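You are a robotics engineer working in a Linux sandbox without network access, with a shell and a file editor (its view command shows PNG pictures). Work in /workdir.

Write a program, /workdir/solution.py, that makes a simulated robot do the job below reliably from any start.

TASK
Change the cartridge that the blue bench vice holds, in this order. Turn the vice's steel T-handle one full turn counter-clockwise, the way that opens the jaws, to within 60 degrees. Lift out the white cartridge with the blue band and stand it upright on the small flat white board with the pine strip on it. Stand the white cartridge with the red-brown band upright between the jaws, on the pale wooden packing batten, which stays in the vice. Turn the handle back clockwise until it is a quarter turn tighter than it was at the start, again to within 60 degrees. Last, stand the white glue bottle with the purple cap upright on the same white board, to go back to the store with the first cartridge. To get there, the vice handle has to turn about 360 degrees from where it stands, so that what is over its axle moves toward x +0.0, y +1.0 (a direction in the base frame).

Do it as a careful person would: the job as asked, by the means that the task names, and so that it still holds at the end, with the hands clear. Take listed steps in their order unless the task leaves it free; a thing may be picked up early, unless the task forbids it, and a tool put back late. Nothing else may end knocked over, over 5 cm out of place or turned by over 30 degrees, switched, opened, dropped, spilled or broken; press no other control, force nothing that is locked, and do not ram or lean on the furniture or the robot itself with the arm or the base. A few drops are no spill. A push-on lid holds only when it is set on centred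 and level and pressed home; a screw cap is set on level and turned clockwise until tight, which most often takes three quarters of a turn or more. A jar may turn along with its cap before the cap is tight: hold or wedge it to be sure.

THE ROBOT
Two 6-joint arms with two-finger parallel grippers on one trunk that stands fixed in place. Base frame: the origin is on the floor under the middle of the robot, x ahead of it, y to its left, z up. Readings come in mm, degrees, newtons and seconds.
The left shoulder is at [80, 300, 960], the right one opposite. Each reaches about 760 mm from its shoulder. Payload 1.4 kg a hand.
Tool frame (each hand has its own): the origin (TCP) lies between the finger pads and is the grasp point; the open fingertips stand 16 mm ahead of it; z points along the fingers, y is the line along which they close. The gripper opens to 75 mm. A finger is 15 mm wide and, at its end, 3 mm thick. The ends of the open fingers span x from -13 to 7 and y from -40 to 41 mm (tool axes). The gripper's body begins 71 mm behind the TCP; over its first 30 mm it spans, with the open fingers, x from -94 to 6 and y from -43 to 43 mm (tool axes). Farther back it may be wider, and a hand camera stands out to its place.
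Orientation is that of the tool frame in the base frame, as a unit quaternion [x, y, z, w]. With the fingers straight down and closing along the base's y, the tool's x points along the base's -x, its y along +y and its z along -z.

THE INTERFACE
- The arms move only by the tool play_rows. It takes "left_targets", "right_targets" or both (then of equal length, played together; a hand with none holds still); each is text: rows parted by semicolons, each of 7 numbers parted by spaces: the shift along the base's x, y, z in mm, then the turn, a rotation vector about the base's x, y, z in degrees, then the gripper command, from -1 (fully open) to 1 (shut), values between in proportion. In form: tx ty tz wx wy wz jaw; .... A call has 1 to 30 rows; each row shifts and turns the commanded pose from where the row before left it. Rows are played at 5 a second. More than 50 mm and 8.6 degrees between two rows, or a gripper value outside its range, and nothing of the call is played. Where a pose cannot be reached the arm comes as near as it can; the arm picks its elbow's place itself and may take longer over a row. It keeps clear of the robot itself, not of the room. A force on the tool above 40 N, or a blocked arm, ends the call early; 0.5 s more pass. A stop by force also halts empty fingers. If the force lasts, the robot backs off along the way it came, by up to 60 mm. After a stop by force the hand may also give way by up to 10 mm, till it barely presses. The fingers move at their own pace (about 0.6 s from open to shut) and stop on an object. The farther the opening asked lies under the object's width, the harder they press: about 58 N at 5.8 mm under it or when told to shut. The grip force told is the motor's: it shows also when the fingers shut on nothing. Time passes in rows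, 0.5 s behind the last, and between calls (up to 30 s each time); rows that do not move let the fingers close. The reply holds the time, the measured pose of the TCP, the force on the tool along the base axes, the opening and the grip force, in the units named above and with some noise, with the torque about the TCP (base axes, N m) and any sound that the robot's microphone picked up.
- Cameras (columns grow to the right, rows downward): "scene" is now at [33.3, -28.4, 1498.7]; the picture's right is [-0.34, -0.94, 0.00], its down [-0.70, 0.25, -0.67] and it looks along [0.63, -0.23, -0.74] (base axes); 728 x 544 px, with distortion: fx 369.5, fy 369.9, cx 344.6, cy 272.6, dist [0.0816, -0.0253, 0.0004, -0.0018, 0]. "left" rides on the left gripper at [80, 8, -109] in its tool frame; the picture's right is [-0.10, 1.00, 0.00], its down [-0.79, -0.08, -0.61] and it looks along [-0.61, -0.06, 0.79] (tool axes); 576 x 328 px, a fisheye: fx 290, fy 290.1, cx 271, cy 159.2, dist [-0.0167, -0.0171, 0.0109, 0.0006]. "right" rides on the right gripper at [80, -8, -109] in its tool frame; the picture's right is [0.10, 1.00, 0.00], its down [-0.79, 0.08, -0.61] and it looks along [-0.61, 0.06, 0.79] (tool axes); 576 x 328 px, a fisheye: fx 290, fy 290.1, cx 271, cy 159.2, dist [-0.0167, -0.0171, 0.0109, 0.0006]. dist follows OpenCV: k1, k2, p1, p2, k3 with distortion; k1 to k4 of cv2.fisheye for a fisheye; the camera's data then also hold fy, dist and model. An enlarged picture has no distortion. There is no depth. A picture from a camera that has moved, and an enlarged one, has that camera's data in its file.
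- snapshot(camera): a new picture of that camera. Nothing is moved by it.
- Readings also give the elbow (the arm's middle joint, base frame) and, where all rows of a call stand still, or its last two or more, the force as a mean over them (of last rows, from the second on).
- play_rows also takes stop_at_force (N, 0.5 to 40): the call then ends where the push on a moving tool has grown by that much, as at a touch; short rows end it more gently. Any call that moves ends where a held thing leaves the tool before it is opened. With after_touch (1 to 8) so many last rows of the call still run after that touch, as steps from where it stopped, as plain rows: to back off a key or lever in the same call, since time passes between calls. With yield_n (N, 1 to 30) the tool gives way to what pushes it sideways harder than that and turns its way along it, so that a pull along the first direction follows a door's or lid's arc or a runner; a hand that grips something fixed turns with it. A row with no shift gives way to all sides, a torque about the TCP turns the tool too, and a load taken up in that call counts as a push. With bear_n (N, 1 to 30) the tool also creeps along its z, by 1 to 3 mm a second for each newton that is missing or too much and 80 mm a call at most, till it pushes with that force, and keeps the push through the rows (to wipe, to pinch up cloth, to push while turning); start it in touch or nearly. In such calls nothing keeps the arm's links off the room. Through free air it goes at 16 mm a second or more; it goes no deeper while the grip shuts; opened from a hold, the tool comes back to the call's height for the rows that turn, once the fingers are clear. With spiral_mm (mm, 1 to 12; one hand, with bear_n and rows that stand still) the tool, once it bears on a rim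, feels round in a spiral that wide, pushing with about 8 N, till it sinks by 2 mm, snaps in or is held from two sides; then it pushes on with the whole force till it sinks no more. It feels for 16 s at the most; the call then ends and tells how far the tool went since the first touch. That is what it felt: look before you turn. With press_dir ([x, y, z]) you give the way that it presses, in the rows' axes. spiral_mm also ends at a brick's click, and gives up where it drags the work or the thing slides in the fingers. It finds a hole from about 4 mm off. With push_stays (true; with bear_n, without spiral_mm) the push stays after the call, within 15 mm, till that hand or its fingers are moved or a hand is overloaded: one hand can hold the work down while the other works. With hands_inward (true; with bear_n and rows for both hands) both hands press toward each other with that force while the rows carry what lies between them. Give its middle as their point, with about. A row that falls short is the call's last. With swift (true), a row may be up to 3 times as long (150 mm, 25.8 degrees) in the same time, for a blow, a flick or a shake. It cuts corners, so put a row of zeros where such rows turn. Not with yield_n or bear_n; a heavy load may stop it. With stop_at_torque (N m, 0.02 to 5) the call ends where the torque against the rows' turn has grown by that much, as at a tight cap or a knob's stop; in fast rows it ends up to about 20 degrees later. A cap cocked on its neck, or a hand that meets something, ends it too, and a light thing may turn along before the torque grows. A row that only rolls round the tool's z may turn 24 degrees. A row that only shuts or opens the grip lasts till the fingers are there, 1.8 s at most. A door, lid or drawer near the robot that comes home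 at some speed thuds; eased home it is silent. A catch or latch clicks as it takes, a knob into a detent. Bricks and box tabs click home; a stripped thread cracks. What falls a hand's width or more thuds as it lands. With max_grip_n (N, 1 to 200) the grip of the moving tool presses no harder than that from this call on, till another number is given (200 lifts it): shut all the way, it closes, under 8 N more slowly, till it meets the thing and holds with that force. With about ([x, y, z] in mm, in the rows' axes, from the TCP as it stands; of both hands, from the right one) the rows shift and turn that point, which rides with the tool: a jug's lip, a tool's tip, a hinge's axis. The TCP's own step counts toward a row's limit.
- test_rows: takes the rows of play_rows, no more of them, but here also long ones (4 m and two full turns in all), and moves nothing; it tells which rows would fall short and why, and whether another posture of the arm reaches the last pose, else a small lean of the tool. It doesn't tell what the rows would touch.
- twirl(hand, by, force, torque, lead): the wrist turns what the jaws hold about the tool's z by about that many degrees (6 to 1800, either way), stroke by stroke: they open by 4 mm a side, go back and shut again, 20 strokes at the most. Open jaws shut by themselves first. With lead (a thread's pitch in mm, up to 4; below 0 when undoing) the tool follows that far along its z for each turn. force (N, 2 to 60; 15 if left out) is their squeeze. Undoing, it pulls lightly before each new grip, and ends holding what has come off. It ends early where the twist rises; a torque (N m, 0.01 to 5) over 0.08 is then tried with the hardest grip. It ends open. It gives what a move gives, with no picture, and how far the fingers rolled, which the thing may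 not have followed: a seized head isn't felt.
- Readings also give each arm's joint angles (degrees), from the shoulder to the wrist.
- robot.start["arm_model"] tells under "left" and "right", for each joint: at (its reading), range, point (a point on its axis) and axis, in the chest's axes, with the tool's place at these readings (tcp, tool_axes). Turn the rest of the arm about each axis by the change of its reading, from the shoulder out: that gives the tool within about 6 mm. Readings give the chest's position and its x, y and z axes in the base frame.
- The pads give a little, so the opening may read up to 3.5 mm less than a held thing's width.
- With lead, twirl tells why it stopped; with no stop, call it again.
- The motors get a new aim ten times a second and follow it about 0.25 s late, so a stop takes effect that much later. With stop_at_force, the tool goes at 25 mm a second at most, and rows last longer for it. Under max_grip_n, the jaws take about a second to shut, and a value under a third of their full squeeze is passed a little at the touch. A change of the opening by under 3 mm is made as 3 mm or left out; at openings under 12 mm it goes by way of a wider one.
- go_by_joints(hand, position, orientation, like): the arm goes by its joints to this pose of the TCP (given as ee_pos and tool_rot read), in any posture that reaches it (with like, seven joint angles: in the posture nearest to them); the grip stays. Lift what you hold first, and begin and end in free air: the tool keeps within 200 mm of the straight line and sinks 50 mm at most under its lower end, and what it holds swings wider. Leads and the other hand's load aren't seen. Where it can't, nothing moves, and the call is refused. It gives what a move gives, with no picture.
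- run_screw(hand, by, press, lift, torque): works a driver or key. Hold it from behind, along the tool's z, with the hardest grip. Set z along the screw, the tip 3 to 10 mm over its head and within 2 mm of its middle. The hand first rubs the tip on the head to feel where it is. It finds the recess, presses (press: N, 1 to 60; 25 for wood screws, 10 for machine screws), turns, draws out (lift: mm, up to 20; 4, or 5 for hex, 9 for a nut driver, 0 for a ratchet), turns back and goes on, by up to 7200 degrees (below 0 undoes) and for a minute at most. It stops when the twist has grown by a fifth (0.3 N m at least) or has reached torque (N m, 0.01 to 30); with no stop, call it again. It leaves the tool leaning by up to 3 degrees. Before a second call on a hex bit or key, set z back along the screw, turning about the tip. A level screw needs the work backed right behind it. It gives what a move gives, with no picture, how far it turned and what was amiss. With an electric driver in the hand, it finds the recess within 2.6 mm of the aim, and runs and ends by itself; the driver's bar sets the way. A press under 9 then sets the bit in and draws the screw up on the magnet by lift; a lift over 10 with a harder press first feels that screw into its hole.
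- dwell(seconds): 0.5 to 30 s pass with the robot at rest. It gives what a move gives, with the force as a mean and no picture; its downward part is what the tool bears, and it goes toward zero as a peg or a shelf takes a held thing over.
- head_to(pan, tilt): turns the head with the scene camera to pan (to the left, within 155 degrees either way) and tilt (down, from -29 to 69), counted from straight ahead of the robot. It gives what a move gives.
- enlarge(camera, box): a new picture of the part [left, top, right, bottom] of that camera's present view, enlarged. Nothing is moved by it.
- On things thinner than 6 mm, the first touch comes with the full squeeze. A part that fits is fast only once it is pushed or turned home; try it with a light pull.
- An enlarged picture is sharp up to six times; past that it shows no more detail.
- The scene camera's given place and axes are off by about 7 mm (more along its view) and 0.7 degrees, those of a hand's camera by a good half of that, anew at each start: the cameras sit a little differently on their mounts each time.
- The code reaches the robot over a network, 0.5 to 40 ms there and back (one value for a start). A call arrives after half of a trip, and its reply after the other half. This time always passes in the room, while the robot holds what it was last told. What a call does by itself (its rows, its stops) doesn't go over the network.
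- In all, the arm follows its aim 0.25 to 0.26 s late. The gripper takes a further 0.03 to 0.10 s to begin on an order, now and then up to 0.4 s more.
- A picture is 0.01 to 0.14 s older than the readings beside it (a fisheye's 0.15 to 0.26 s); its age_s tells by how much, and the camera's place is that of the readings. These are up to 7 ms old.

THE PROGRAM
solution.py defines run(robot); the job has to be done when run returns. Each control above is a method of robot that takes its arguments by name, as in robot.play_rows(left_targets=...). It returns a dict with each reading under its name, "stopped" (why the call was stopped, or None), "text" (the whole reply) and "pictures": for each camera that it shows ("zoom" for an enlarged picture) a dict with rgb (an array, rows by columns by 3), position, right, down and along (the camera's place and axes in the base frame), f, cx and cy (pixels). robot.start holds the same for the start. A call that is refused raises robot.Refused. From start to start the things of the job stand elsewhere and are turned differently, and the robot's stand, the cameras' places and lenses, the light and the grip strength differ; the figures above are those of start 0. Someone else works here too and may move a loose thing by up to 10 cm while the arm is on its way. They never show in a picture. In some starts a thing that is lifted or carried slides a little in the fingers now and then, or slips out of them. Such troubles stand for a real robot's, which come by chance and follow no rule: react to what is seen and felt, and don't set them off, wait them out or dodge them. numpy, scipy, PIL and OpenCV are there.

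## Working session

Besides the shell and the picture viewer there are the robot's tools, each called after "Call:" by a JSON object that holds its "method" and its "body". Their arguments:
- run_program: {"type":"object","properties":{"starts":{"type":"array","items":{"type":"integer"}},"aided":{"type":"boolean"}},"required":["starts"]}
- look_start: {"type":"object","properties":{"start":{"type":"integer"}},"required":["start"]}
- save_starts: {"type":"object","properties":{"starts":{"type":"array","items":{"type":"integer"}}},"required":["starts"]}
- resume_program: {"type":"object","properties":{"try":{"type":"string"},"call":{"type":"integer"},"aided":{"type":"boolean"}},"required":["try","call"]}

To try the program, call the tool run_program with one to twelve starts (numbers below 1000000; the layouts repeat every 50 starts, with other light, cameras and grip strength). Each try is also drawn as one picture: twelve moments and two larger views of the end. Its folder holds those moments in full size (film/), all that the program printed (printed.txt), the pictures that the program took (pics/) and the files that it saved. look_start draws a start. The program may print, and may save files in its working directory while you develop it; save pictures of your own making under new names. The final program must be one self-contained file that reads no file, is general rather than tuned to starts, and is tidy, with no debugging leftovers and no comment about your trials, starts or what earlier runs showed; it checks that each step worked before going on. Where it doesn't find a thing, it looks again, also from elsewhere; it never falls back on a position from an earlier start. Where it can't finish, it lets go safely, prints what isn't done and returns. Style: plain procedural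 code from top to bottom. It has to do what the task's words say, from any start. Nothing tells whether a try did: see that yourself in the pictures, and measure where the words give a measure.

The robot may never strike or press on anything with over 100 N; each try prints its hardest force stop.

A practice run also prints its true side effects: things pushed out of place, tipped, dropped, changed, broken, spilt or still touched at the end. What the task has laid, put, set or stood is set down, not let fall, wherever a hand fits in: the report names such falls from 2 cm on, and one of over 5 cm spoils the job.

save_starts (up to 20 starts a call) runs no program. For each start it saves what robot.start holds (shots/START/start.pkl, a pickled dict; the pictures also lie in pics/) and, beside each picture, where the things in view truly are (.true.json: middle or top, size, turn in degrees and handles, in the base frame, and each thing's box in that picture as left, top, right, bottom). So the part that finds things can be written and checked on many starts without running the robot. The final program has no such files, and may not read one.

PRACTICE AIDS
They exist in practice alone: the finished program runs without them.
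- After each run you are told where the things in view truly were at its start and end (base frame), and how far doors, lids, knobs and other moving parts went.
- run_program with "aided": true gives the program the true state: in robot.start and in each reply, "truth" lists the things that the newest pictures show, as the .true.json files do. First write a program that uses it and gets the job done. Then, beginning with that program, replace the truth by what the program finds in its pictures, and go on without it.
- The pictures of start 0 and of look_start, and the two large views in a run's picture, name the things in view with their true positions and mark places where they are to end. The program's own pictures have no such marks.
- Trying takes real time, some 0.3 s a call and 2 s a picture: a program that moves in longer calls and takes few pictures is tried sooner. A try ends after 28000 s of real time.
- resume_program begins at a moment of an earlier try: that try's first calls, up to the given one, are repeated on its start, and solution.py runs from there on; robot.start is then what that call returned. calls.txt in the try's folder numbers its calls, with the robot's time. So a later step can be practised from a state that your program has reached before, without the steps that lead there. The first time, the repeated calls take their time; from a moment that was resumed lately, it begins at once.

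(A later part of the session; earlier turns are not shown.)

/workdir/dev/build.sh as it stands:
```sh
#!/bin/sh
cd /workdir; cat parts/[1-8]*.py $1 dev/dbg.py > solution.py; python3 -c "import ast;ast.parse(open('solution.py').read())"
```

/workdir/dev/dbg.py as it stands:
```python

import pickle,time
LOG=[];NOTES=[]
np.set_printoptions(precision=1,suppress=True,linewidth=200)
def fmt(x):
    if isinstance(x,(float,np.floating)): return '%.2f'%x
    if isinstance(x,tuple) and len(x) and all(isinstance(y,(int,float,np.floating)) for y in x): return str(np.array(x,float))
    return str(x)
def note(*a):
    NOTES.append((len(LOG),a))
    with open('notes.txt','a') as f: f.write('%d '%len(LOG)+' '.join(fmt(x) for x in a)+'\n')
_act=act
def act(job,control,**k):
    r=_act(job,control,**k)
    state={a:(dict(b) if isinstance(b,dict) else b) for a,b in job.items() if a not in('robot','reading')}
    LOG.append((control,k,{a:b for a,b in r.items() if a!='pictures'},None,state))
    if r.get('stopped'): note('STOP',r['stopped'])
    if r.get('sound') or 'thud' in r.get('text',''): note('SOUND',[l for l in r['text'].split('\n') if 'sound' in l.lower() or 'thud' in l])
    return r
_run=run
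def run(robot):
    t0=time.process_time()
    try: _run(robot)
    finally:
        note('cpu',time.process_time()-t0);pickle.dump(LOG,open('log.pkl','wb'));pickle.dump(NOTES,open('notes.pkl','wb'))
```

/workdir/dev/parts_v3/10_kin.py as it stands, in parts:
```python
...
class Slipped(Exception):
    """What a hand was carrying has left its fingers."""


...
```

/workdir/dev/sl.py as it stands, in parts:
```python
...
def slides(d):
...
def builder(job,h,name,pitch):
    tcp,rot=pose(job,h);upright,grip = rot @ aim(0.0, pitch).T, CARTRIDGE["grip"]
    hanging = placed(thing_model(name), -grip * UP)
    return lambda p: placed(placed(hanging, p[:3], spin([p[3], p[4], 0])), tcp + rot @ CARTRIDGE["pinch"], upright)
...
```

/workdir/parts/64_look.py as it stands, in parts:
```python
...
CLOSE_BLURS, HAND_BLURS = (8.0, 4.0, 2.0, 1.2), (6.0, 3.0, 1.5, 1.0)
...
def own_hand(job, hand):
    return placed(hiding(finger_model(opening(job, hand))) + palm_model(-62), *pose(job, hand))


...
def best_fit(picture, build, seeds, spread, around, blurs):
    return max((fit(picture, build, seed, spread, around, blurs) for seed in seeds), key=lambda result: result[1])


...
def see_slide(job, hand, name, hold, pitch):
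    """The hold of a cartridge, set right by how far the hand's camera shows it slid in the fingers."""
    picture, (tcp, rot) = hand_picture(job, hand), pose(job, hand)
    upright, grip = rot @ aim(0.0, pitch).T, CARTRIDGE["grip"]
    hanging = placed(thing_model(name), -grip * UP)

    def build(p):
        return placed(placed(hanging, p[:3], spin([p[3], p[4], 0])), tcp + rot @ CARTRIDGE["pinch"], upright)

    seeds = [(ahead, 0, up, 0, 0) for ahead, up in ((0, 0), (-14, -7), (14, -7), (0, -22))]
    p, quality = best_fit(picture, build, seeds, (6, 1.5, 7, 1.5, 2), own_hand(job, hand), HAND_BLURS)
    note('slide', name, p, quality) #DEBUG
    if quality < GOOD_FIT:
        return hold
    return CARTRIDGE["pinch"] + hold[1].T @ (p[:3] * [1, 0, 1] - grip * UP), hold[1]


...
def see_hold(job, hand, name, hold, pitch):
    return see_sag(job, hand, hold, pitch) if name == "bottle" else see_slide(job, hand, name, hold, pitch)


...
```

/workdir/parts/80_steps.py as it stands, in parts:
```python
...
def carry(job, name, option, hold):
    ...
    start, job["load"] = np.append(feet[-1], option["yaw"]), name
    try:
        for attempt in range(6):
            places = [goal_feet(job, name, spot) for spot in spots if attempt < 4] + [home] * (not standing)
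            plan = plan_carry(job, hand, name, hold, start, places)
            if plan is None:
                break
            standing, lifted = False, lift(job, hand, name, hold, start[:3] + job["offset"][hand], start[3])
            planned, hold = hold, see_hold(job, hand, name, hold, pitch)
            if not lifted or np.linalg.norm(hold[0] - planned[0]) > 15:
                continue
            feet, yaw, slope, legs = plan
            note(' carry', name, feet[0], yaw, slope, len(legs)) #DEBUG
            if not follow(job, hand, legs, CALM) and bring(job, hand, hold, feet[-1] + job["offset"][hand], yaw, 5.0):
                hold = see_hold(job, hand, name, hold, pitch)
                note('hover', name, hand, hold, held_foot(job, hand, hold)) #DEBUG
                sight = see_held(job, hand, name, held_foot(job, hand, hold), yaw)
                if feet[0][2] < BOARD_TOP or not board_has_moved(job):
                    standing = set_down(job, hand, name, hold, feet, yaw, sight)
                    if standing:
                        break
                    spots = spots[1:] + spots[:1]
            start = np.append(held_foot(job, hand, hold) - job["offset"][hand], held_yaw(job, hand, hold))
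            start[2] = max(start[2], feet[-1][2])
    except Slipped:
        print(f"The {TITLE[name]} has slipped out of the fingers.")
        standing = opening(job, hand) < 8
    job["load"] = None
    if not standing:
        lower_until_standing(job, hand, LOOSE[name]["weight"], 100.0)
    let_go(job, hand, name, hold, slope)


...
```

View /workdir/v/a.png

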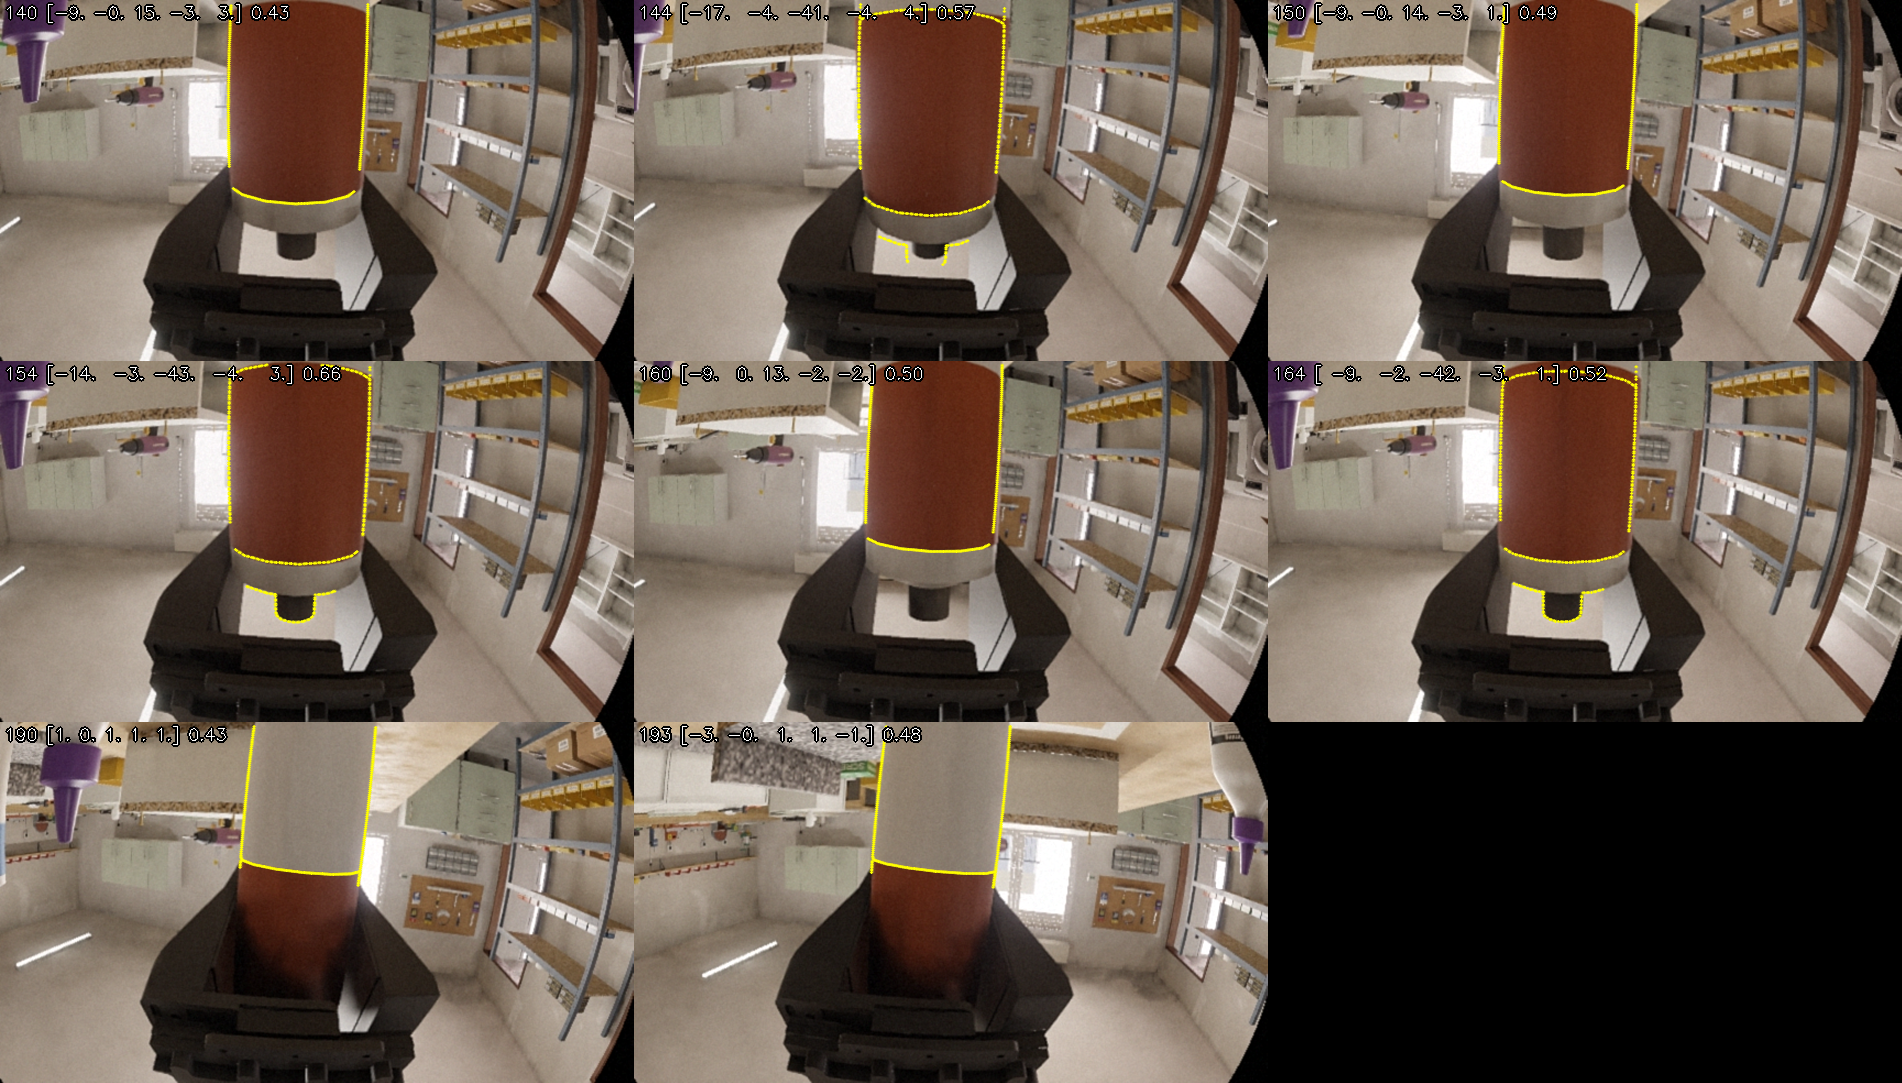

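```bash
cd /workdir; python3 - <<'E'
p='parts/64_look.py'
s=open(p).read()
s=s.replace("((0, 0), (-14, -7), (14, -7), (0, -22))]","((0, 0), (-14, -7), (14, -7), (0, -22), (-10, -42))]")
open(p,'w').write(s)
p='parts/80_steps.py'
s=open(p).read()
s=s.replace('''            planned, hold = hold, see_hold(job, hand, name, hold, pitch)
            if not lifted or np.linalg.norm(hold[0] - planned[0]) > 15:
                continue
''','''            if attempt == 0 and np.linalg.norm(see_hold(job, hand, name, hold, pitch)[0] - hold[0]) > 20:
                raise Slipped
            if not lifted:
                continue
''')
s=s.replace('has slipped out of the fingers."','has slipped in the fingers."')
open(p,'w').write(s)
p='parts/10_kin.py'
s=open(p).read()
s=s.replace('"""What a hand was carrying has left its fingers."""','"""What a hand was carrying has left its fingers, or is about to."""')
open(p,'w').write(s)
E
cat > dev/t32.py <<'E'
from sl import *
import lib
for d in sorted(glob.glob('runs/05[23]_start*'))[int(sys.argv[1])::2]:
    out=''
    for i,h,n,job,pic,pitch,p,q in slides(d):
        p2,q2=best_fit(pic,builder(job,h,n,pitch),[(-10,0,-42,0,0)],(6, 1.5, 7, 1.5, 2), own_hand(job, h), HAND_BLURS)
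        out+=' | %.0f %.2f / %.0f %.2f'%(p[2],q,p2[2],q2)
    print(d[5:],out,flush=True)
E
cd /workdir; (python3 dev/t32.py 0 & python3 dev/t32.py 1; wait)
```

```text
052_start141  | 1 0.52 / -54 0.17 | 1 0.51 / -31 0.14
052_start140  | -0 0.58 / -0 0.58 | -1 0.49 / -31 0.19
052_start146  | -0 0.48 / -31 0.21 | -1 0.45 / -57 0.24
052_start190  | -2 0.54 / -19 0.15 | 0 0.55 / -36 0.11
052_start191  | 1 0.48 / -55 0.14 | 1 0.48 / -30 0.19
052_start40  | -1 0.47 / -40 0.06 | 1 0.48 / -31 0.17
052_start41  | 3 0.45 / -19 0.08 | 2 0.48 / -30 0.26
052_start46  | 1 0.43 / -30 0.17 | -5 0.48 / -39 0.10
053_start106  | -1 0.60 / -32 0.33 | -2 0.48 / -34 0.28 | 0 0.42 / -56 0.17 | 2 0.38 / -29 0.05
053_start142  | 3 0.43 / -54 0.18 | 3 0.48 / -54 0.23 | -1 0.65 / -14 0.27 | 0 0.42 / -16 0.12
053_start144  | -0 0.42 / -33 0.11 | -0 0.40 / -58 0.18 | -0 0.53 / -45 0.18 | -2 0.46 / -58 0.21 | -1 0.63 / -45 0.13 | -1 0.52 / -69 0.31
053_start143  | 3 0.44 / -55 0.15 | 2 0.40 / -55 0.18 | 15 0.43 / -44 0.67 | -41 0.57 / -41 0.58 | 14 0.49 / -44 0.67 | -43 0.66 / -43 0.67 | 13 0.50 / -45 0.69 | -42 0.52 / -44 0.68 | 1 0.43 / -18 0.11 | 1 0.48 / -16 0.14
053_start147  | 5 0.47 / -52 0.20 | 4 0.43 / -53 0.21 | 0 0.62 / -16 0.23 | 0 0.43 / -21 0.10
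053_start145  | -1 0.55 / -40 0.11 | -1 0.51 / -1 0.51 | 1 0.46 / -31 0.22 | 0 0.48 / -30 0.23
053_start149  | 2 0.40 / -55 0.17 | 2 0.40 / -35 0.06 | 2 0.58 / -28 0.17 | 2 0.43 / -32 0.14
053_start148  | 2 0.39 / -30 0.06 | 2 0.38 / -56 0.15 | -1 0.54 / -42 0.13 | -2 0.56 / -13 0.20 | -3 0.57 / -55 0.12 | -3 0.49 / -35 0.11
053_start241  | 0 0.54 / -57 0.27 | -0 0.45 / -21 0.10 | 1 0.44 / -31 0.21 | 1 0.47 / -28 0.16
053_start191  | 1 0.50 / -57 0.18 | 0 0.46 / -6 0.15 | 5 0.46 / -27 0.13 | 5 0.46 / -27 0.19
053_start87  | 2 0.47 / -29 0.10 | 2 0.48 / -55 0.23 | 0 0.60 / -16 0.20 | 0 0.49 / -17 0.15
053_start291  | -0 0.56 / -42 0.13 | -1 0.54 / -13 0.18 | 2 0.46 / -30 0.21 | 1 0.44 / -29 0.18
```

```bash
cd /workdir; sh dev/build.sh; cat > dev/brief.sh <<'E'
for d in "$@"; do echo "== ${d#runs/} $(cat $d/printed.txt | tr '\n' ' ')"; python3 - $d <<'P'
import sys,re
L=open(sys.argv[1]+'/notes.txt').read().split('\n');o=[]
for l in L:
    w=l.split()
    if len(w)<2: continue
    v=[float(x) for x in re.search(r'\[([-\d. e]*)\]',l).group(1).split()] if re.search(r'\[([-\d. e]*)\]',l) else None
    n=sum(x*x for x in v[:3])**.5 if v else 0
    if w[1] in('blue','red','bottle'): o.append(w[1].upper())
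    elif w[1]=='STOP': o.append(w[0]+':STOP '+l.split('):')[-1][:28])
    elif w[1]=='SOUND': o.append(l)
    elif w[1]=='spring' and n>9: o.append(f'{w[0]}:spring{v}')
    elif w[1]=='lifted' and n>11: o.append(f'{w[0]}:lifted{v}')
    elif w[1]=='off' and n>9: o.append(f'{w[0]}:off{v}')
    elif w[1:3]==['stands','off'] and n>9: o.append(f'{w[0]}:standsoff{v}')
    elif w[1]=='slide' and n>10: o.append(f'{w[0]}:slide{v[:3]}')
    elif w[1]=='stands' and w[-1]=='False': o.append(f'{w[0]}:no {w[2]}')
    elif w[1]=='held' and float(w[-1])<.42: o.append(f'{w[0]}:blind')
    elif w[1]=='gripped': o.append('G'+w[2][:4])
print('  ',' '.join(o))
P
done
E
sh dev/brief.sh runs/053_start*
```

```text
== 053_start106 The blue-band cartridge has slipped out of the fingers. 
   BLUE G44.5 89:STOP  the held thing left the too BLUE G44.5 RED G45.4 BOTTLE G41.3 275:standsoff[-4.4, 2.6, -9.6]
== 053_start142 
   BLUE G44.4 RED G44.7 BOTTLE G39.1 264:STOP  the held thing left the too
== 053_start143 
   BLUE G44.5 RED G43.9 139:lifted[5.5, 6.0, 11.7] 140:slide[-8.8, -0.1, 14.6] 143:lifted[21.9, 8.0, 22.4] 144:slide[-17.0, -3.6, -40.5] 149:lifted[-6.0, -7.1, -9.6] 150:slide[-8.8, -0.1, 13.7] 153:lifted[16.7, 4.3, 23.8] 154:slide[-14.0, -2.8, -43.0] 160:slide[-9.2, 0.1, 13.3] 163:lifted[16.6, 4.0, 24.1] 164:slide[-9.4, -2.1, -41.8] 167:spring[-13.1, -0.5, -63.6] RED G45.2 BOTTLE G38.2
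== 053_start144 
   BLUE BLUE G45.4 BLUE G45.6 164:blind 176:spring[-0.7, 0.5, -12.4] RED RED G44.2 BOTTLE BOTTLE G49.6
== 053_start145 
   BLUE G45.8 RED RED G44.4 BOTTLE G40.0
== 053_start147 
   BLUE BLUE G44.9 RED RED G45.9 BOTTLE G41.2 271:standsoff[-6.8, 4.0, -5.5]
== 053_start148 
   BLUE G44.8 BLUE G45.9 149:blind RED G44.9 267:STOP  the arm was blocked (hand o BOTTLE G39.9
== 053_start149 
   BLUE BLUE G44.2 141:blind 151:spring[-1.3, 0.8, -8.9] RED G45.1 BOTTLE BOTTLE G40.6 325:standsoff[-9.1, 0.4, -9.4]
== 053_start191 
   26:no bottle 97:no bottle 103:no bottle 111:no bottle 119:no bottle BLUE G45.8 131:STOP  the arm was blocked; the co 155:blind 194:no bottle 200:no bottle 208:no bottle 216:no bottle 224:no bottle 230:no bottle 238:no bottle 246:no bottle RED G46.1 269:STOP  the arm was blocked; the co BOTTLE G39.0
== 053_start241 
   24:no bottle 28:no bottle 36:no bottle 44:no bottle 108:no bottle 114:no bottle 118:no bottle 124:no bottle 132:no bottle BLUE 147:no bottle 153:no bottle 161:no bottle 165:no bottle 171:no bottle BLUE G45.9 182:STOP  the arm was blocked; the co 239:no bottle 245:no bottle 249:no bottle 253:no bottle 257:no bottle 261:no bottle 267:no bottle 275:no bottle 281:no bottle 285:no bottle 289:no bottle 293:no bottle 297:no bottle 303:no bottle RED G45.1 330:STOP  the arm was blocked; the co BOTTLE G39.2
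== 053_start291 
   38:no bottle BLUE BLUE G45.5 130:STOP  the arm was blocked; the co RED G45.8 247:STOP  the arm was blocked; the co BOTTLE BOTTLE G40.0
== 053_start87 
   BLUE G45.1 RED G45.8 BOTTLE G39.6 293:standsoff[-7.9, 0.2, -7.8]
```

Call:
{"method": "run_program", "body": {"starts": [143,142,150,151,152,153,154,155,156,157,158,159]}}

```text
start 143: the program ran to its end; ended at 471 s after 271 calls; force stops 0; side effects: none; picture: runs/054_start143/film.png
truly, at the start (base frame, mm): vice handle middle [251.0, -510.0, 777.0], turned to 720.0 degrees (shut 0.0, open 4900.0); silicone cartridge middle [412.0, -490.0, 940.0], turned 0.0 degrees; cleated board middle [620.0, -360.0, 868.0], turned 90.0 degrees; adhesive cartridge middle [507.0, -40.0, 977.0], turned 92.0 degrees; pale batten middle [411.0, -510.0, 808.0], turned 0.0 degrees; glue bottle middle [493.0, -153.0, 947.0], turned 141.0 degrees; vice jaw middle [372.0, -510.0, 813.0], slid to 6.0 (shut -2.0, open 55.0)
truly, at the end (base frame, mm): vice handle middle [252.0, -510.0, 777.0], turned to 806.7 degrees (shut 0.0, open 4900.0); silicone cartridge middle [553.0, -414.0, 994.0], turned 14.0 degrees; cleated board middle [620.0, -360.0, 868.0], turned 90.0 degrees; adhesive cartridge middle [412.0, -492.0, 940.0], turned 60.0 degrees; pale batten middle [412.0, -510.0, 808.0], turned 0.0 degrees; glue bottle middle [556.0, -255.0, 964.0], turned -179.0 degrees
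truly, parts that move: vice handle turns from 0 (shut) to 4900 (open) degrees: 720 at the start, 345.5 to 806.7 on the way, 806.7 at the end; vice jaw slides from -2 (shut) to 55 (open) mm: 6 at the start, 1.8 to 7 on the way, 7 at the end; right cleat screw slides from -1 (shut) to 27 (open) mm: 26 at the start, 26 to 26 on the way, 26 at the end; left cleat screw slides from -1 (shut) to 27 (open) mm: 26 at the start, 26 to 26 on the way, 26 at the end; back right carcass screw slides from -1 (shut) to 23 (open) mm: 0 at the start, 0 to 0 on the way, 0 at the end; front right carcass screw slides from -1 (shut) to 23 (open) mm: 0 at the start, 0 to 0 on the way, 0 at the end

start 142: the program ran to its end; ended at 560 s after 333 calls; force stops 0; side effects: none; picture: runs/054_start142/film.png
truly, at the start (base frame, mm): vice handle middle [201.0, -510.0, 777.0], turned to 720.0 degrees (shut 0.0, open 4900.0); silicone cartridge middle [362.0, -490.0, 940.0], turned 0.0 degrees; cleated board middle [570.0, -391.0, 868.0], turned 90.0 degrees; adhesive cartridge middle [462.0, -81.0, 977.0], turned 148.0 degrees; pale batten middle [361.0, -510.0, 808.0], turned 0.0 degrees; glue bottle middle [574.0, -164.0, 947.0], turned -28.0 degrees; vice jaw middle [322.0, -510.0, 813.0], slid to 6.0 (shut -2.0, open 55.0); worktop end piece middle [620.0, -641.0, 914.0], turned 0.0 degrees; pine cleat middle [570.0, -391.0, 886.0], turned 90.0 degrees
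truly, at the end (base frame, mm): vice handle middle [202.0, -510.0, 777.0], turned to 807.1 degrees (shut 0.0, open 4900.0); silicone cartridge middle [505.0, -444.0, 994.0], turned 14.0 degrees; cleated board middle [570.0, -391.0, 868.0], turned 90.0 degrees; adhesive cartridge middle [362.0, -515.0, 940.0], turned 90.0 degrees; pale batten middle [362.0, -510.0, 808.0], turned 0.0 degrees; glue bottle middle [505.0, -287.0, 964.0], turned -3.0 degrees
truly, parts that move: vice handle turns from 0 (shut) to 4900 (open) degrees: 720 at the start, 354.1 to 807.1 on the way, 807.1 at the end; vice jaw slides from -2 (shut) to 55 (open) mm: 6 at the start, 1.9 to 7 on the way, 7 at the end; left cleat screw slides from -1 (shut) to 27 (open) mm: 26 at the start, 26 to 26 on the way, 26 at the end; back right carcass screw slides from -1 (shut) to 23 (open) mm: 0 at the start, 0 to 0 on the way, 0 at the end; front right carcass screw slides from -1 (shut) to 23 (open) mm: 0 at the start, 0 to 0 on the way, 0 at the end; right cleat screw slides from -1 (shut) to 27 (open) mm: 26 at the start, 26 to 26 on the way, 26 at the end

start 150: the program ran to its end; ended at 485 s after 276 calls; force stops 0; side effects: none; picture: runs/054_start150/film.png
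truly, at the start (base frame, mm): vice handle middle [301.0, -460.0, 777.0], turned to 720.0 degrees (shut 0.0, open 4900.0); silicone cartridge middle [462.0, -440.0, 940.0], turned 0.0 degrees; cleated board middle [670.0, -303.0, 868.0], turned 90.0 degrees; adhesive cartridge middle [598.0, -47.0, 977.0], turned 90.0 degrees; pale batten middle [461.0, -460.0, 808.0], turned 0.0 degrees; glue bottle middle [531.0, -74.0, 947.0], turned 90.0 degrees; vice jaw middle [422.0, -460.0, 813.0], slid to 6.0 (shut -2.0, open 55.0); pine cleat middle [670.0, -303.0, 886.0], turned 90.0 degrees; worktop end piece middle [720.0, -553.0, 914.0], turned 0.0 degrees
truly, at the end (base frame, mm): vice handle middle [302.0, -460.0, 777.0], turned to 803.7 degrees (shut 0.0, open 4900.0); silicone cartridge middle [608.0, -359.0, 994.0], turned 12.0 degrees; cleated board middle [670.0, -303.0, 868.0], turned 90.0 degrees; adhesive cartridge middle [462.0, -437.0, 940.0], turned 30.0 degrees; pale batten middle [462.0, -460.0, 808.0], turned 0.0 degrees; glue bottle middle [599.0, -193.0, 964.0], turned 24.0 degrees
truly, parts that move: vice handle turns from 0 (shut) to 4900 (open) degrees: 720 at the start, 350.4 to 803.7 on the way, 803.7 at the end; vice jaw slides from -2 (shut) to 55 (open) mm: 6 at the start, 1.9 to 6.9 on the way, 6.9 at the end; left cleat screw slides from -1 (shut) to 27 (open) mm: 26 at the start, 26 to 26 on the way, 26 at the end; back right carcass screw slides from -1 (shut) to 23 (open) mm: 0 at the start, 0 to 0 on the way, 0 at the end; front right carcass screw slides from -1 (shut) to 23 (open) mm: 0 at the start, 0 to 0 on the way, 0 at the end; right cleat screw slides from -1 (shut) to 27 (open) mm: 26 at the start, 26 to 26 on the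 way, 26 at the end

start 151: the program ran to its end; ended at 604 s after 334 calls; force stops 0; side effects: none; picture: runs/054_start151/film.png
truly, at the start (base frame, mm): vice handle middle [251.0, -460.0, 777.0], turned to 720.0 degrees (shut 0.0, open 4900.0); silicone cartridge middle [412.0, -440.0, 940.0], turned 0.0 degrees; cleated board middle [620.0, -326.0, 868.0], turned 90.0 degrees; adhesive cartridge middle [509.0, -6.0, 977.0], turned 132.0 degrees; pale batten middle [411.0, -460.0, 808.0], turned 0.0 degrees; glue bottle middle [482.0, -119.0, 947.0], turned -88.0 degrees; vice jaw middle [372.0, -460.0, 813.0], slid to 6.0 (shut -2.0, open 55.0); pine cleat middle [620.0, -326.0, 886.0], turned 90.0 degrees; worktop end piece middle [670.0, -576.0, 914.0], turned 0.0 degrees
truly, at the end (base frame, mm): vice handle middle [252.0, -460.0, 777.0], turned to 808.2 degrees (shut 0.0, open 4900.0); silicone cartridge middle [558.0, -427.0, 994.0], turned 9.0 degrees; cleated board middle [620.0, -326.0, 868.0], turned 90.0 degrees; adhesive cartridge middle [412.0, -451.0, 940.0], turned 120.0 degrees; pale batten middle [412.0, -460.0, 808.0], turned 0.0 degrees; glue bottle middle [555.0, -268.0, 965.0], turned -170.0 degrees
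truly, parts that move: vice handle turns from 0 (shut) to 4900 (open) degrees: 720 at the start, 345.2 to 808.2 on the way, 808.2 at the end; vice jaw slides from -2 (shut) to 55 (open) mm: 6 at the start, 1.8 to 7 on the way, 7 at the end; back right carcass screw slides from -1 (shut) to 23 (open) mm: 0 at the start, 0 to 0 on the way, 0 at the end; front right carcass screw slides from -1 (shut) to 23 (open) mm: 0 at the start, 0 to 0 on the way, 0 at the end; right cleat screw slides from -1 (shut) to 27 (open) mm: 26 at the start, 26 to 26 on the way, 26 at the end; left cleat screw slides from -1 (shut) to 27 (open) mm: 26 at the start, 26 to 26 on the way, 26 at the end
The red-band cartridge has slipped in the fingers.
The glue bottle has slipped in the fingers.

start 152: the program ran to its end; ended at 581 s after 369 calls; force stops 0; side effects: none; picture: runs/054_start152/film.png
truly, at the start (base frame, mm): vice handle middle [574.0, -218.0, 777.0], turned to 720.0 degrees (shut 0.0, open 4900.0); silicone cartridge middle [672.0, -91.0, 940.0], turned 45.0 degrees; cleated board middle [720.0, 157.0, 868.0], turned 135.0 degrees; adhesive cartridge middle [395.0, 293.0, 977.0], turned 66.0 degrees; pale batten middle [687.0, -105.0, 808.0], turned 45.0 degrees; glue bottle middle [539.0, 284.0, 947.0], turned -101.0 degrees; vice jaw middle [659.0, -133.0, 813.0], slid to 6.0 (shut -2.0, open 55.0); pine cleat middle [720.0, 157.0, 886.0], turned 135.0 degrees
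truly, at the end (base frame, mm): vice handle middle [574.0, -218.0, 777.0], turned to 801.7 degrees (shut 0.0, open 4900.0); silicone cartridge middle [677.0, 112.0, 994.0], turned 70.0 degrees; cleated board middle [720.0, 157.0, 868.0], turned 135.0 degrees; adhesive cartridge middle [675.0, -92.0, 940.0], turned 15.0 degrees; pale batten middle [687.0, -105.0, 808.0], turned 45.0 degrees; glue bottle middle [588.0, 196.0, 964.0], turned 162.0 degrees
truly, parts that move: vice handle turns from 0 (shut) to 4900 (open) degrees: 720 at the start, 360.3 to 801.7 on the way, 801.7 at the end; vice jaw slides from -2 (shut) to 55 (open) mm: 6 at the start, 2 to 6.9 on the way, 6.9 at the end; left cleat screw slides from -1 (shut) to 27 (open) mm: 26 at the start, 26 to 26 on the way, 26 at the end; right cleat screw slides from -1 (shut) to 27 (open) mm: 26 at the start, 26 to 26 on the way, 26 at the end; back right carcass screw slides from -1 (shut) to 23 (open) mm: 0 at the start, 0 to 0 on the way, 0 at the end; front right carcass screw slides from -1 (shut) to 23 (open) mm: 0 at the start, 0 to 0 on the way, 0 at the end

start 153: the program ran to its end; ended at 526 s after 299 calls; force stops 0; side effects: none; picture: runs/054_start153/film.png
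truly, at the start (base frame, mm): vice handle middle [538.0, -183.0, 777.0], turned to 720.0 degrees (shut 0.0, open 4900.0); silicone cartridge middle [637.0, -55.0, 940.0], turned 45.0 degrees; cleated board middle [716.0, 161.0, 868.0], turned 135.0 degrees; adhesive cartridge middle [405.0, 303.0, 977.0], turned 91.0 degrees; pale batten middle [652.0, -70.0, 808.0], turned 45.0 degrees; glue bottle middle [539.0, 293.0, 947.0], turned -157.0 degrees; vice jaw middle [623.0, -98.0, 813.0], slid to 6.0 (shut -2.0, open 55.0); front right carcass screw middle [756.0, 444.0, 1023.0], slid to 0.0 (shut -1.0, open 23.0); pine cleat middle [716.0, 161.0, 886.0], turned 135.0 degrees
truly, at the end (base frame, mm): vice handle middle [539.0, -182.0, 777.0], turned to 802.0 degrees (shut 0.0, open 4900.0); silicone cartridge middle [671.0, 118.0, 994.0], turned 68.0 degrees; cleated board middle [716.0, 161.0, 868.0], turned 135.0 degrees; adhesive cartridge middle [648.0, -65.0, 940.0], turned 45.0 degrees; pale batten middle [652.0, -70.0, 808.0], turned 45.0 degrees; glue bottle middle [594.0, 189.0, 964.0], turned 149.0 degrees
truly, parts that move: vice handle turns from 0 (shut) to 4900 (open) degrees: 720 at the start, 355.9 to 802 on the way, 802 at the end; vice jaw slides from -2 (shut) to 55 (open) mm: 6 at the start, 2 to 6.9 on the way, 6.9 at the end; front right carcass screw slides from -1 (shut) to 23 (open) mm: 0 at the start, 0 to 0 on the way, 0 at the end; left cleat screw slides from -1 (shut) to 27 (open) mm: 26 at the start, 26 to 26 on the way, 26 at the end; right cleat screw slides from -1 (shut) to 27 (open) mm: 26 at the start, 26 to 26 on the way, 26 at the end; back right carcass screw slides from -1 (shut) to 23 (open) mm: 0 at the start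, 0 to 0 on the way, 0 at the end

start 154: the program ran to its end; ended at 500 s after 289 calls; force stops 0; side effects: none; picture: runs/054_start154/film.png
truly, at the start (base frame, mm): vice handle middle [503.0, -148.0, 777.0], turned to 720.0 degrees (shut 0.0, open 4900.0); silicone cartridge middle [602.0, -20.0, 940.0], turned 45.0 degrees; cleated board middle [682.0, 195.0, 868.0], turned 135.0 degrees; adhesive cartridge middle [460.0, 214.0, 977.0], turned -19.0 degrees; pale batten middle [616.0, -35.0, 808.0], turned 45.0 degrees; glue bottle middle [502.0, 298.0, 947.0], turned -105.0 degrees; vice jaw middle [588.0, -62.0, 813.0], slid to 6.0 (shut -2.0, open 55.0); pine cleat middle [682.0, 195.0, 886.0], turned 135.0 degrees
truly, at the end (base frame, mm): vice handle middle [504.0, -147.0, 777.0], turned to 801.5 degrees (shut 0.0, open 4900.0); silicone cartridge middle [638.0, 158.0, 994.0], turned 108.0 degrees; cleated board middle [682.0, 195.0, 868.0], turned 135.0 degrees; adhesive cartridge middle [608.0, -25.0, 940.0], turned -45.0 degrees; pale batten middle [617.0, -34.0, 808.0], turned 45.0 degrees; glue bottle middle [552.0, 231.0, 964.0], turned 164.0 degrees
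truly, parts that move: vice handle turns from 0 (shut) to 4900 (open) degrees: 720 at the start, 357.1 to 801.5 on the way, 801.5 at the end; vice jaw slides from -2 (shut) to 55 (open) mm: 6 at the start, 2 to 6.9 on the way, 6.9 at the end; front right carcass screw slides from -1 (shut) to 23 (open) mm: 0 at the start, 0 to 0 on the way, 0 at the end; left cleat screw slides from -1 (shut) to 27 (open) mm: 26 at the start, 26 to 26 on the way, 26 at the end; right cleat screw slides from -1 (shut) to 27 (open) mm: 26 at the start, 26 to 26 on the way, 26 at the end; back right carcass screw slides from -1 (shut) to 23 (open) mm: 0 at the start, 0 to 0 on the way, 0 at the end

start 155: the program ran to its end; ended at 455 s after 271 calls; force stops 0; side effects: none; picture: runs/054_start155/film.png
truly, at the start (base frame, mm): vice handle middle [301.0, -460.0, 777.0], turned to 720.0 degrees (shut 0.0, open 4900.0); silicone cartridge middle [462.0, -440.0, 940.0], turned 0.0 degrees; cleated board middle [670.0, -322.0, 868.0], turned 90.0 degrees; adhesive cartridge middle [558.0, 7.0, 977.0], turned -33.0 degrees; pale batten middle [461.0, -460.0, 808.0], turned 0.0 degrees; glue bottle middle [654.0, -93.0, 947.0], turned 60.0 degrees; vice jaw middle [422.0, -460.0, 813.0], slid to 6.0 (shut -2.0, open 55.0); pine cleat middle [670.0, -322.0, 886.0], turned 90.0 degrees; worktop end piece middle [720.0, -572.0, 914.0], turned 0.0 degrees
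truly, at the end (base frame, mm): vice handle middle [302.0, -460.0, 777.0], turned to 805.0 degrees (shut 0.0, open 4900.0); silicone cartridge middle [606.0, -376.0, 994.0], turned 12.0 degrees; cleated board middle [670.0, -322.0, 868.0], turned 90.0 degrees; adhesive cartridge middle [462.0, -454.0, 940.0], turned -90.0 degrees; pale batten middle [462.0, -460.0, 808.0], turned 0.0 degrees; glue bottle middle [596.0, -209.0, 964.0], turned 22.0 degrees
truly, parts that move: vice handle turns from 0 (shut) to 4900 (open) degrees: 720 at the start, 357.9 to 805 on the way, 805 at the end; vice jaw slides from -2 (shut) to 55 (open) mm: 6 at the start, 2 to 6.9 on the way, 6.9 at the end; left cleat screw slides from -1 (shut) to 27 (open) mm: 26 at the start, 26 to 26 on the way, 26 at the end; front right carcass screw slides from -1 (shut) to 23 (open) mm: 0 at the start, 0 to 0 on the way, 0 at the end; right cleat screw slides from -1 (shut) to 27 (open) mm: 26 at the start, 26 to 26 on the way, 26 at the end; back right carcass screw slides from -1 (shut) to 23 (open) mm: 0 at the start, 0 to 0 on the way, 0 at the end

start 156: the program ran to its end; ended at 472 s after 275 calls; force stops 0; side effects: none; picture: runs/054_start156/film.png
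truly, at the start (base frame, mm): vice handle middle [351.0, -210.0, 777.0], turned to 720.0 degrees (shut 0.0, open 4900.0); silicone cartridge middle [512.0, -190.0, 940.0], turned 0.0 degrees; cleated board middle [720.0, -31.0, 868.0], turned 90.0 degrees; adhesive cartridge middle [602.0, 250.0, 977.0], turned 64.0 degrees; pale batten middle [511.0, -210.0, 808.0], turned 0.0 degrees; glue bottle middle [576.0, 125.0, 947.0], turned 85.0 degrees; vice jaw middle [472.0, -210.0, 813.0], slid to 6.0 (shut -2.0, open 55.0); worktop end piece middle [770.0, -281.0, 914.0], turned 0.0 degrees; pine cleat middle [720.0, -31.0, 886.0], turned 90.0 degrees
truly, at the end (base frame, mm): vice handle middle [352.0, -210.0, 777.0], turned to 808.3 degrees (shut 0.0, open 4900.0); silicone cartridge middle [658.0, -82.0, 994.0], turned -10.0 degrees; cleated board middle [720.0, -31.0, 868.0], turned 90.0 degrees; adhesive cartridge middle [512.0, -200.0, 940.0], turned 30.0 degrees; pale batten middle [512.0, -210.0, 808.0], turned 0.0 degrees; glue bottle middle [657.0, 69.0, 965.0], turned 142.0 degrees
truly, parts that move: vice handle turns from 0 (shut) to 4900 (open) degrees: 720 at the start, 354.4 to 808.3 on the way, 808.3 at the end; vice jaw slides from -2 (shut) to 55 (open) mm: 6 at the start, 1.9 to 7 on the way, 7 at the end; left cleat screw slides from -1 (shut) to 27 (open) mm: 26 at the start, 26 to 26 on the way, 26 at the end; back right carcass screw slides from -1 (shut) to 23 (open) mm: 0 at the start, 0 to 0 on the way, 0 at the end; front right carcass screw slides from -1 (shut) to 23 (open) mm: 0 at the start, 0 to 0 on the way, 0 at the end; right cleat screw slides from -1 (shut) to 27 (open) mm: 26 at the start, 26 to 26 on the way, 26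 at the end

start 157: the program ran to its end; ended at 431 s after 261 calls; force stops 0; side effects: none; picture: runs/054_start157/film.png
truly, at the start (base frame, mm): vice handle middle [201.0, -560.0, 777.0], turned to 720.0 degrees (shut 0.0, open 4900.0); silicone cartridge middle [362.0, -540.0, 940.0], turned 0.0 degrees; cleated board middle [546.0, -500.0, 868.0], turned 90.0 degrees; adhesive cartridge middle [459.0, -221.0, 977.0], turned 38.0 degrees; pale batten middle [361.0, -560.0, 808.0], turned 0.0 degrees; glue bottle middle [550.0, -286.0, 947.0], turned 107.0 degrees; vice jaw middle [322.0, -560.0, 813.0], slid to 6.0 (shut -2.0, open 55.0); pine cleat middle [546.0, -500.0, 886.0], turned 90.0 degrees; worktop end piece middle [596.0, -750.0, 914.0], turned 0.0 degrees
truly, at the end (base frame, mm): vice handle middle [202.0, -560.0, 777.0], turned to 808.9 degrees (shut 0.0, open 4900.0); silicone cartridge middle [482.0, -499.0, 994.0], turned 14.0 degrees; cleated board middle [546.0, -500.0, 868.0], turned 90.0 degrees; adhesive cartridge middle [362.0, -551.0, 940.0], turned 0.0 degrees; pale batten middle [362.0, -560.0, 808.0], turned 0.0 degrees; glue bottle middle [478.0, -394.0, 964.0], turned 97.0 degrees
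truly, parts that move: vice handle turns from 0 (shut) to 4900 (open) degrees: 720 at the start, 357 to 808.9 on the way, 808.9 at the end; vice jaw slides from -2 (shut) to 55 (open) mm: 6 at the start, 2 to 7 on the way, 7 at the end; right cleat screw slides from -1 (shut) to 27 (open) mm: 26 at the start, 26 to 26 on the way, 26 at the end; left cleat screw slides from -1 (shut) to 27 (open) mm: 26 at the start, 26 to 26 on the way, 26 at the end; back right carcass screw slides from -1 (shut) to 23 (open) mm: 0 at the start, 0 to 0 on the way, 0 at the end; front right carcass screw slides from -1 (shut) to 23 (open) mm: 0 at the start, 0 to 0 on the way, 0 at the end

start 158: the program ran to its end; ended at 459 s after 273 calls; force stops 0; side effects: none; picture: runs/054_start158/film.png
truly, at the start (base frame, mm): vice handle middle [251.0, -510.0, 777.0], turned to 720.0 degrees (shut 0.0, open 4900.0); silicone cartridge middle [412.0, -490.0, 940.0], turned 0.0 degrees; cleated board middle [574.0, -450.0, 868.0], turned 90.0 degrees; adhesive cartridge middle [532.0, -76.0, 977.0], turned 73.0 degrees; pale batten middle [411.0, -510.0, 808.0], turned 0.0 degrees; glue bottle middle [554.0, -167.0, 947.0], turned -90.0 degrees; vice jaw middle [372.0, -510.0, 813.0], slid to 6.0 (shut -2.0, open 55.0); pine cleat middle [574.0, -450.0, 886.0], turned 90.0 degrees; worktop end piece middle [624.0, -700.0, 914.0], turned 0.0 degrees
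truly, at the end (base frame, mm): vice handle middle [252.0, -510.0, 777.0], turned to 807.7 degrees (shut 0.0, open 4900.0); silicone cartridge middle [513.0, -449.0, 994.0], turned 11.0 degrees; cleated board middle [574.0, -450.0, 868.0], turned 90.0 degrees; adhesive cartridge middle [412.0, -508.0, 940.0], turned 60.0 degrees; pale batten middle [412.0, -510.0, 808.0], turned 0.0 degrees; glue bottle middle [500.0, -322.0, 964.0], turned -169.0 degrees
truly, parts that move: vice handle turns from 0 (shut) to 4900 (open) degrees: 720 at the start, 358.2 to 807.7 on the way, 807.7 at the end; vice jaw slides from -2 (shut) to 55 (open) mm: 6 at the start, 2 to 7 on the way, 7 at the end; left cleat screw slides from -1 (shut) to 27 (open) mm: 26 at the start, 26 to 26 on the way, 26 at the end; back right carcass screw slides from -1 (shut) to 23 (open) mm: 0 at the start, 0 to 0 on the way, 0 at the end; front right carcass screw slides from -1 (shut) to 23 (open) mm: 0 at the start, 0 to 0 on the way, 0 at the end; right cleat screw slides from -1 (shut) to 27 (open) mm: 26 at the start, 26 to 26 on the way, 26 at the end

start 159: the program ran to its end; ended at 439 s after 261 calls; force stops 0; side effects: none; picture: runs/054_start159/film.png
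truly, at the start (base frame, mm): vice handle middle [251.0, -510.0, 777.0], turned to 720.0 degrees (shut 0.0, open 4900.0); silicone cartridge middle [412.0, -490.0, 940.0], turned 0.0 degrees; cleated board middle [620.0, -332.0, 868.0], turned 90.0 degrees; adhesive cartridge middle [492.0, -56.0, 977.0], turned -176.0 degrees; pale batten middle [411.0, -510.0, 808.0], turned 0.0 degrees; glue bottle middle [485.0, -133.0, 947.0], turned 147.0 degrees; vice jaw middle [372.0, -510.0, 813.0], slid to 6.0 (shut -2.0, open 55.0)
truly, at the end (base frame, mm): vice handle middle [252.0, -510.0, 777.0], turned to 805.3 degrees (shut 0.0, open 4900.0); silicone cartridge middle [555.0, -383.0, 994.0], turned 5.0 degrees; cleated board middle [620.0, -332.0, 868.0], turned 90.0 degrees; adhesive cartridge middle [412.0, -497.0, 940.0], turned 120.0 degrees; pale batten middle [412.0, -510.0, 808.0], turned 0.0 degrees; glue bottle middle [552.0, -227.0, 964.0], turned 180.0 degrees
truly, parts that move: vice handle turns from 0 (shut) to 4900 (open) degrees: 720 at the start, 362.7 to 805.3 on the way, 805.3 at the end; vice jaw slides from -2 (shut) to 55 (open) mm: 6 at the start, 2 to 6.9 on the way, 6.9 at the end; right cleat screw slides from -1 (shut) to 27 (open) mm: 26 at the start, 26 to 26 on the way, 26 at the end; left cleat screw slides from -1 (shut) to 27 (open) mm: 26 at the start, 26 to 26 on the way, 26 at the end; back right carcass screw slides from -1 (shut) to 23 (open) mm: 0 at the start, 0 to 0 on the way, 0 at the end; front right carcass screw slides from -1 (shut) to 23 (open) mm: 0 at the start, 0 to 0 on the way, 0 at the end
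```

```bash
cd /workdir; sh dev/brief.sh runs/054_start*; awk '$1>=130' runs/054_start151/notes.txt | grep -v -E "^[0-9]+ (board|stands (blue|red|bottle)|jaw|handle)" | cut -c1-150 | sed -n 1,200p | grep -v -E "knob|stroke|^ " | head -90
```

```text
== 054_start142 
   BLUE G44.5 RED G44.9 BOTTLE G38.5
== 054_start143 
   BLUE G44.5 RED G44.3 BOTTLE G38.0
== 054_start150 
   BLUE G45.9 RED G45.5 214:STOP  the arm was blocked (hand o BOTTLE G40.0
== 054_start151 The red-band cartridge has slipped in the fingers. The glue bottle has slipped in the fingers. 
   BLUE G45.0 95:blind 102:spring[-1.8, 0.3, -11.6] RED RED G44.8 148:slide[-9.5, -1.6, -38.9] RED G44.8 BOTTLE G40.7 BOTTLE G40.5
== 054_start152 
   BLUE G45.3 BLUE G45.6 RED G45.3 186:STOP  the arm was blocked; the co BOTTLE G42.1 345:blind
== 054_start153 
   BLUE G45.7 RED G45.4 BOTTLE G39.1 281:standsoff[-8.2, 1.3, -7.8]
== 054_start154 
   BLUE G45.5 103:blind RED G45.5 BOTTLE G41.1 260:blind 270:standsoff[4.9, -0.4, 8.6]
== 054_start155 
   BLUE G45.4 RED G45.1 BOTTLE BOTTLE G41.5 252:blind
== 054_start156 
   BLUE G45.4 RED G45.6 158:spring[-1.8, 2.1, -10.6] BOTTLE G42.2 263:spring[-3.4, 1.3, -11.0]
== 054_start157 
   BLUE G45.6 RED G45.4 BOTTLE G40.3
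== 054_start158 
   BLUE G44.9 RED G45.2 155:standsoff[-0.1, 7.4, -10.7] BOTTLE G59.8
== 054_start159 
   BLUE G45.8 RED G46.0 BOTTLE G40.0
136 red {'merit': np.float64(44.702291025072135), 'hand': 'right', 'pitch': 24.0, 'yaw': np.float64(-10.791524711725366), 'slope': 24, 'spot': (0, 12)
139 hand right red [ 10.5 -22.   -7.5  -5.6   1.1  -1.7   2.1] 0.57 True
141 hand right red [  9.  -22.1  -6.8  -6.2   1.7  -1.8  -1.9] 0.55 True
144   gripped 44.80 [ 43.1  32.7  73.6  23.6 -49.7  25.1] -10.79 93.67
147    lifted [-0.9 -3.6  5.8]
148 slide red [ -9.5  -1.6 -38.9  -2.7   3.4] 0.64
149    lower 16.62 0.70 1.60
150    lower 16.57 0.40 -0.80
151    spring [-2.2 -0.2 -5. ]
163 red {'merit': np.float64(36.98283076278339), 'hand': 'right', 'pitch': 16.0, 'yaw': np.float64(-18.811960649006096), 'slope': 16, 'spot': (0, 12)}
166 hand right red [  9.7 -24.9  -5.1  -5.8   2.   -0.1   2. ] 0.56 True
171 hand right red [  8.6 -23.1  -5.2  -6.5   2.7  -0.4  -0.5] 0.54 True
174   gripped 44.80 [ 45.2  28.8  84.   12.6 -61.3  24.9] -18.81 97.31
176    lifted [ 0.4  1.  -0.5]
177 slide red [-1.8 -0.3 -4.1  0.1  1.9] 0.52
177  carry red [ 422.7 -434.7  823. ] -23.03 16 2
179    off [ 1.6 -0.1  1. ]
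180 slide red [-0.9 -0.4 -4.1  0.1  1.6] 0.51
180 hover red right (array([162.2,  20.5,  35.8]), array([[-0.3,  0. ,  1. ],
182 held right red [  8.6 -23.1  -5.2] [ -0.9  -9.7 -10.6  -1.7  -0. ] 0.55
183    off [-1.4 -1.3 -2.4]
185    off [ 0.9  0.4 -0.2]
186    off [ 0.1  1.9 -0.2]
187    off [-0.3 -0.6  0.2]
188    off [-1.2  1.8 -0.2]
189    off [-1.5 -1.   0.3]
190    lower 20.40 6.30 1.60
191    lower 20.47 0.80 -0.80
191    stands off [-0.   1.4 -2.6]
192    spring [0.  0.1 0. ]
205 hand right vice [-10.5   1.6  -1.4   2.1   3.2   4.    0.5] 0.58 False
208   pinched 18.20 [-43.8   3.4 132.9  47.8  -1.3  41.6]
209    crank 2 2.10 f 8.80 r 81.80 u -2.50 -0.00
210    crank -22 -25.30 f 8.00 r 82.30 u -1.50 0.00
211    crank -49 -50.90 f 7.50 r 81.50 u -0.80 -0.00
212    crank -75 -74.40 f 7.80 r 80.10 u 0.20 0.00
213    crank -91 -91.10 f 7.70 r 78.90 u 0.40 -0.00
219 hand right vice [-12.8   0.2   0.8   1.8   3.3   3.8   1.4] 0.50 False
222   pinched 18.40 [-36.9  15.9 144.8  28.5   5.3  48.8]
223    crank 78 81.20 f 11.00 r 82.40 u -0.50 0.00
224    crank 57 58.20 f 11.80 r 81.20 u -0.00 0.00
225    crank 34 33.60 f 11.60 r 82.80 u -0.00 0.00
226    crank 10 1.90 f 9.90 r 84.90 u 0.80 -0.00
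227    crank -22 -27.10 f 8.90 r 84.60 u 1.40 0.00
228    crank -51 -54.20 f 8.00 r 81.90 u 2.10 0.00
229    crank -78 -78.40 f 7.80 r 78.60 u 2.60 -0.00
230    crank -102 -103.30 f 7.10 r 76.30 u 3.00 -0.00
231    crank -126 -127.80 f 6.40 r 74.20 u 4.00 0.00
237 hand right vice [-12.    1.   -1.    1.4   3.5   3.6   4.1] 0.54 False
240   pinched 18.40 [-33.9   2.6 143.   38.7  -1.1  51.9]
241    crank 44 48.30 f 8.90 r 80.50 u -1.80 -0.00
242    crank 36 39.70 f 10.10 r 80.80 u -1.90 0.00
243    crank 16 17.10 f 10.50 r 81.40 u -1.40 -0.00
244    crank -7 -7.60 f 10.40 r 81.60 u -1.20 0.00
245    crank -32 -28.80 f 11.00 r 81.40 u -0.60 -0.00
246    crank -53 -51.30 f 11.60 r 80.00 u -0.10 0.00
247    crank -75 -75.50 f 11.40 r 77.90 u 1.00 -0.00
248    crank -93 -88.70 f 15.00 r 76.50 u 2.00 -0.00
249    crank -93 -89.90 f 17.50 r 76.40 u 1.70 -0.00
263 bottle {'merit': np.float64(40.885958228486), 'hand': 'right', 'pitch': 32.0, 'yaw': np.float64(84.47797960007158), 'slope': 32, 'spot': (-1, 55)}
267 hand right bottle [ -3.  -12.5   1.1  -4.4   0.8  -1.1  -3.5] 0.53 True
269 hand right bottle [ -4.6 -12.9  -0.1  -4.6   0.8  -1.1  -2.7] 0.48 True
271   gripped 40.70 [  9.3  29.1  84.9  47.1  51.  -66. ] 84.48 94.50
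273    lifted [0.5 0.8 2.7]
274 sag 118 37.00 38.00
275    lower 8.74 6.60 1.32
276    lower 9.00 4.30 -0.66
277    lower 9.07 4.50 -2.64
278    lower 8.75 9.10 -4.62
279    lower 8.14 0.30 -6.60
280    spring [-0.6  0.4 -0.1]
292 bottle {'merit': np.float64(40.92828761034465), 'hand': 'right', 'pitch': 32.0, 'yaw': np.float64(83.44829449645655), 'slope': 32, 'spot': (-1, 55
295 hand right bottle [-2.8 -7.9  3.1 -5.3  1.8 -0.9 -1.3] 0.55 True
298 hand right bottle [ -5.  -11.2   1.3  -5.    0.8  -1.1  -5.5] 0.49 True
300   gripped 40.50 [  7.5  23.2  93.5  45.7  50.8 -67.3] 83.45 93.94
302    lifted [0.5 0.6 2.7]
303 sag 102 8.50 40.50
303  carry bottle [ 565.  -254.8  877. ] 3.90 37 1
305    off [1.2 0.  0. ]
306 sag 96 8.50 40.50
306 hover bottle right (array([58.5, -0.6, 53.4]), array([[-0.6,  0. ,  0.8],
308 held right bottle [ -5.  -11.2   1.3] [-10.7 -16.1   0.1   2.8   0.8] 0.53
312    off [-0.4  0.2 -1.7]
314    off [0.5 0.6 0.7]
315    lower 15.18 9.70 1.32
316    lower 14.68 0.70 -0.66
316    stands off [-5.6 -0.7 -5.9]
317    lifted [ 3.3  0.2 -5.1]
320    off [-1.8 -0.  -1.4]
321    lower 14.81 2.00 1.32
```

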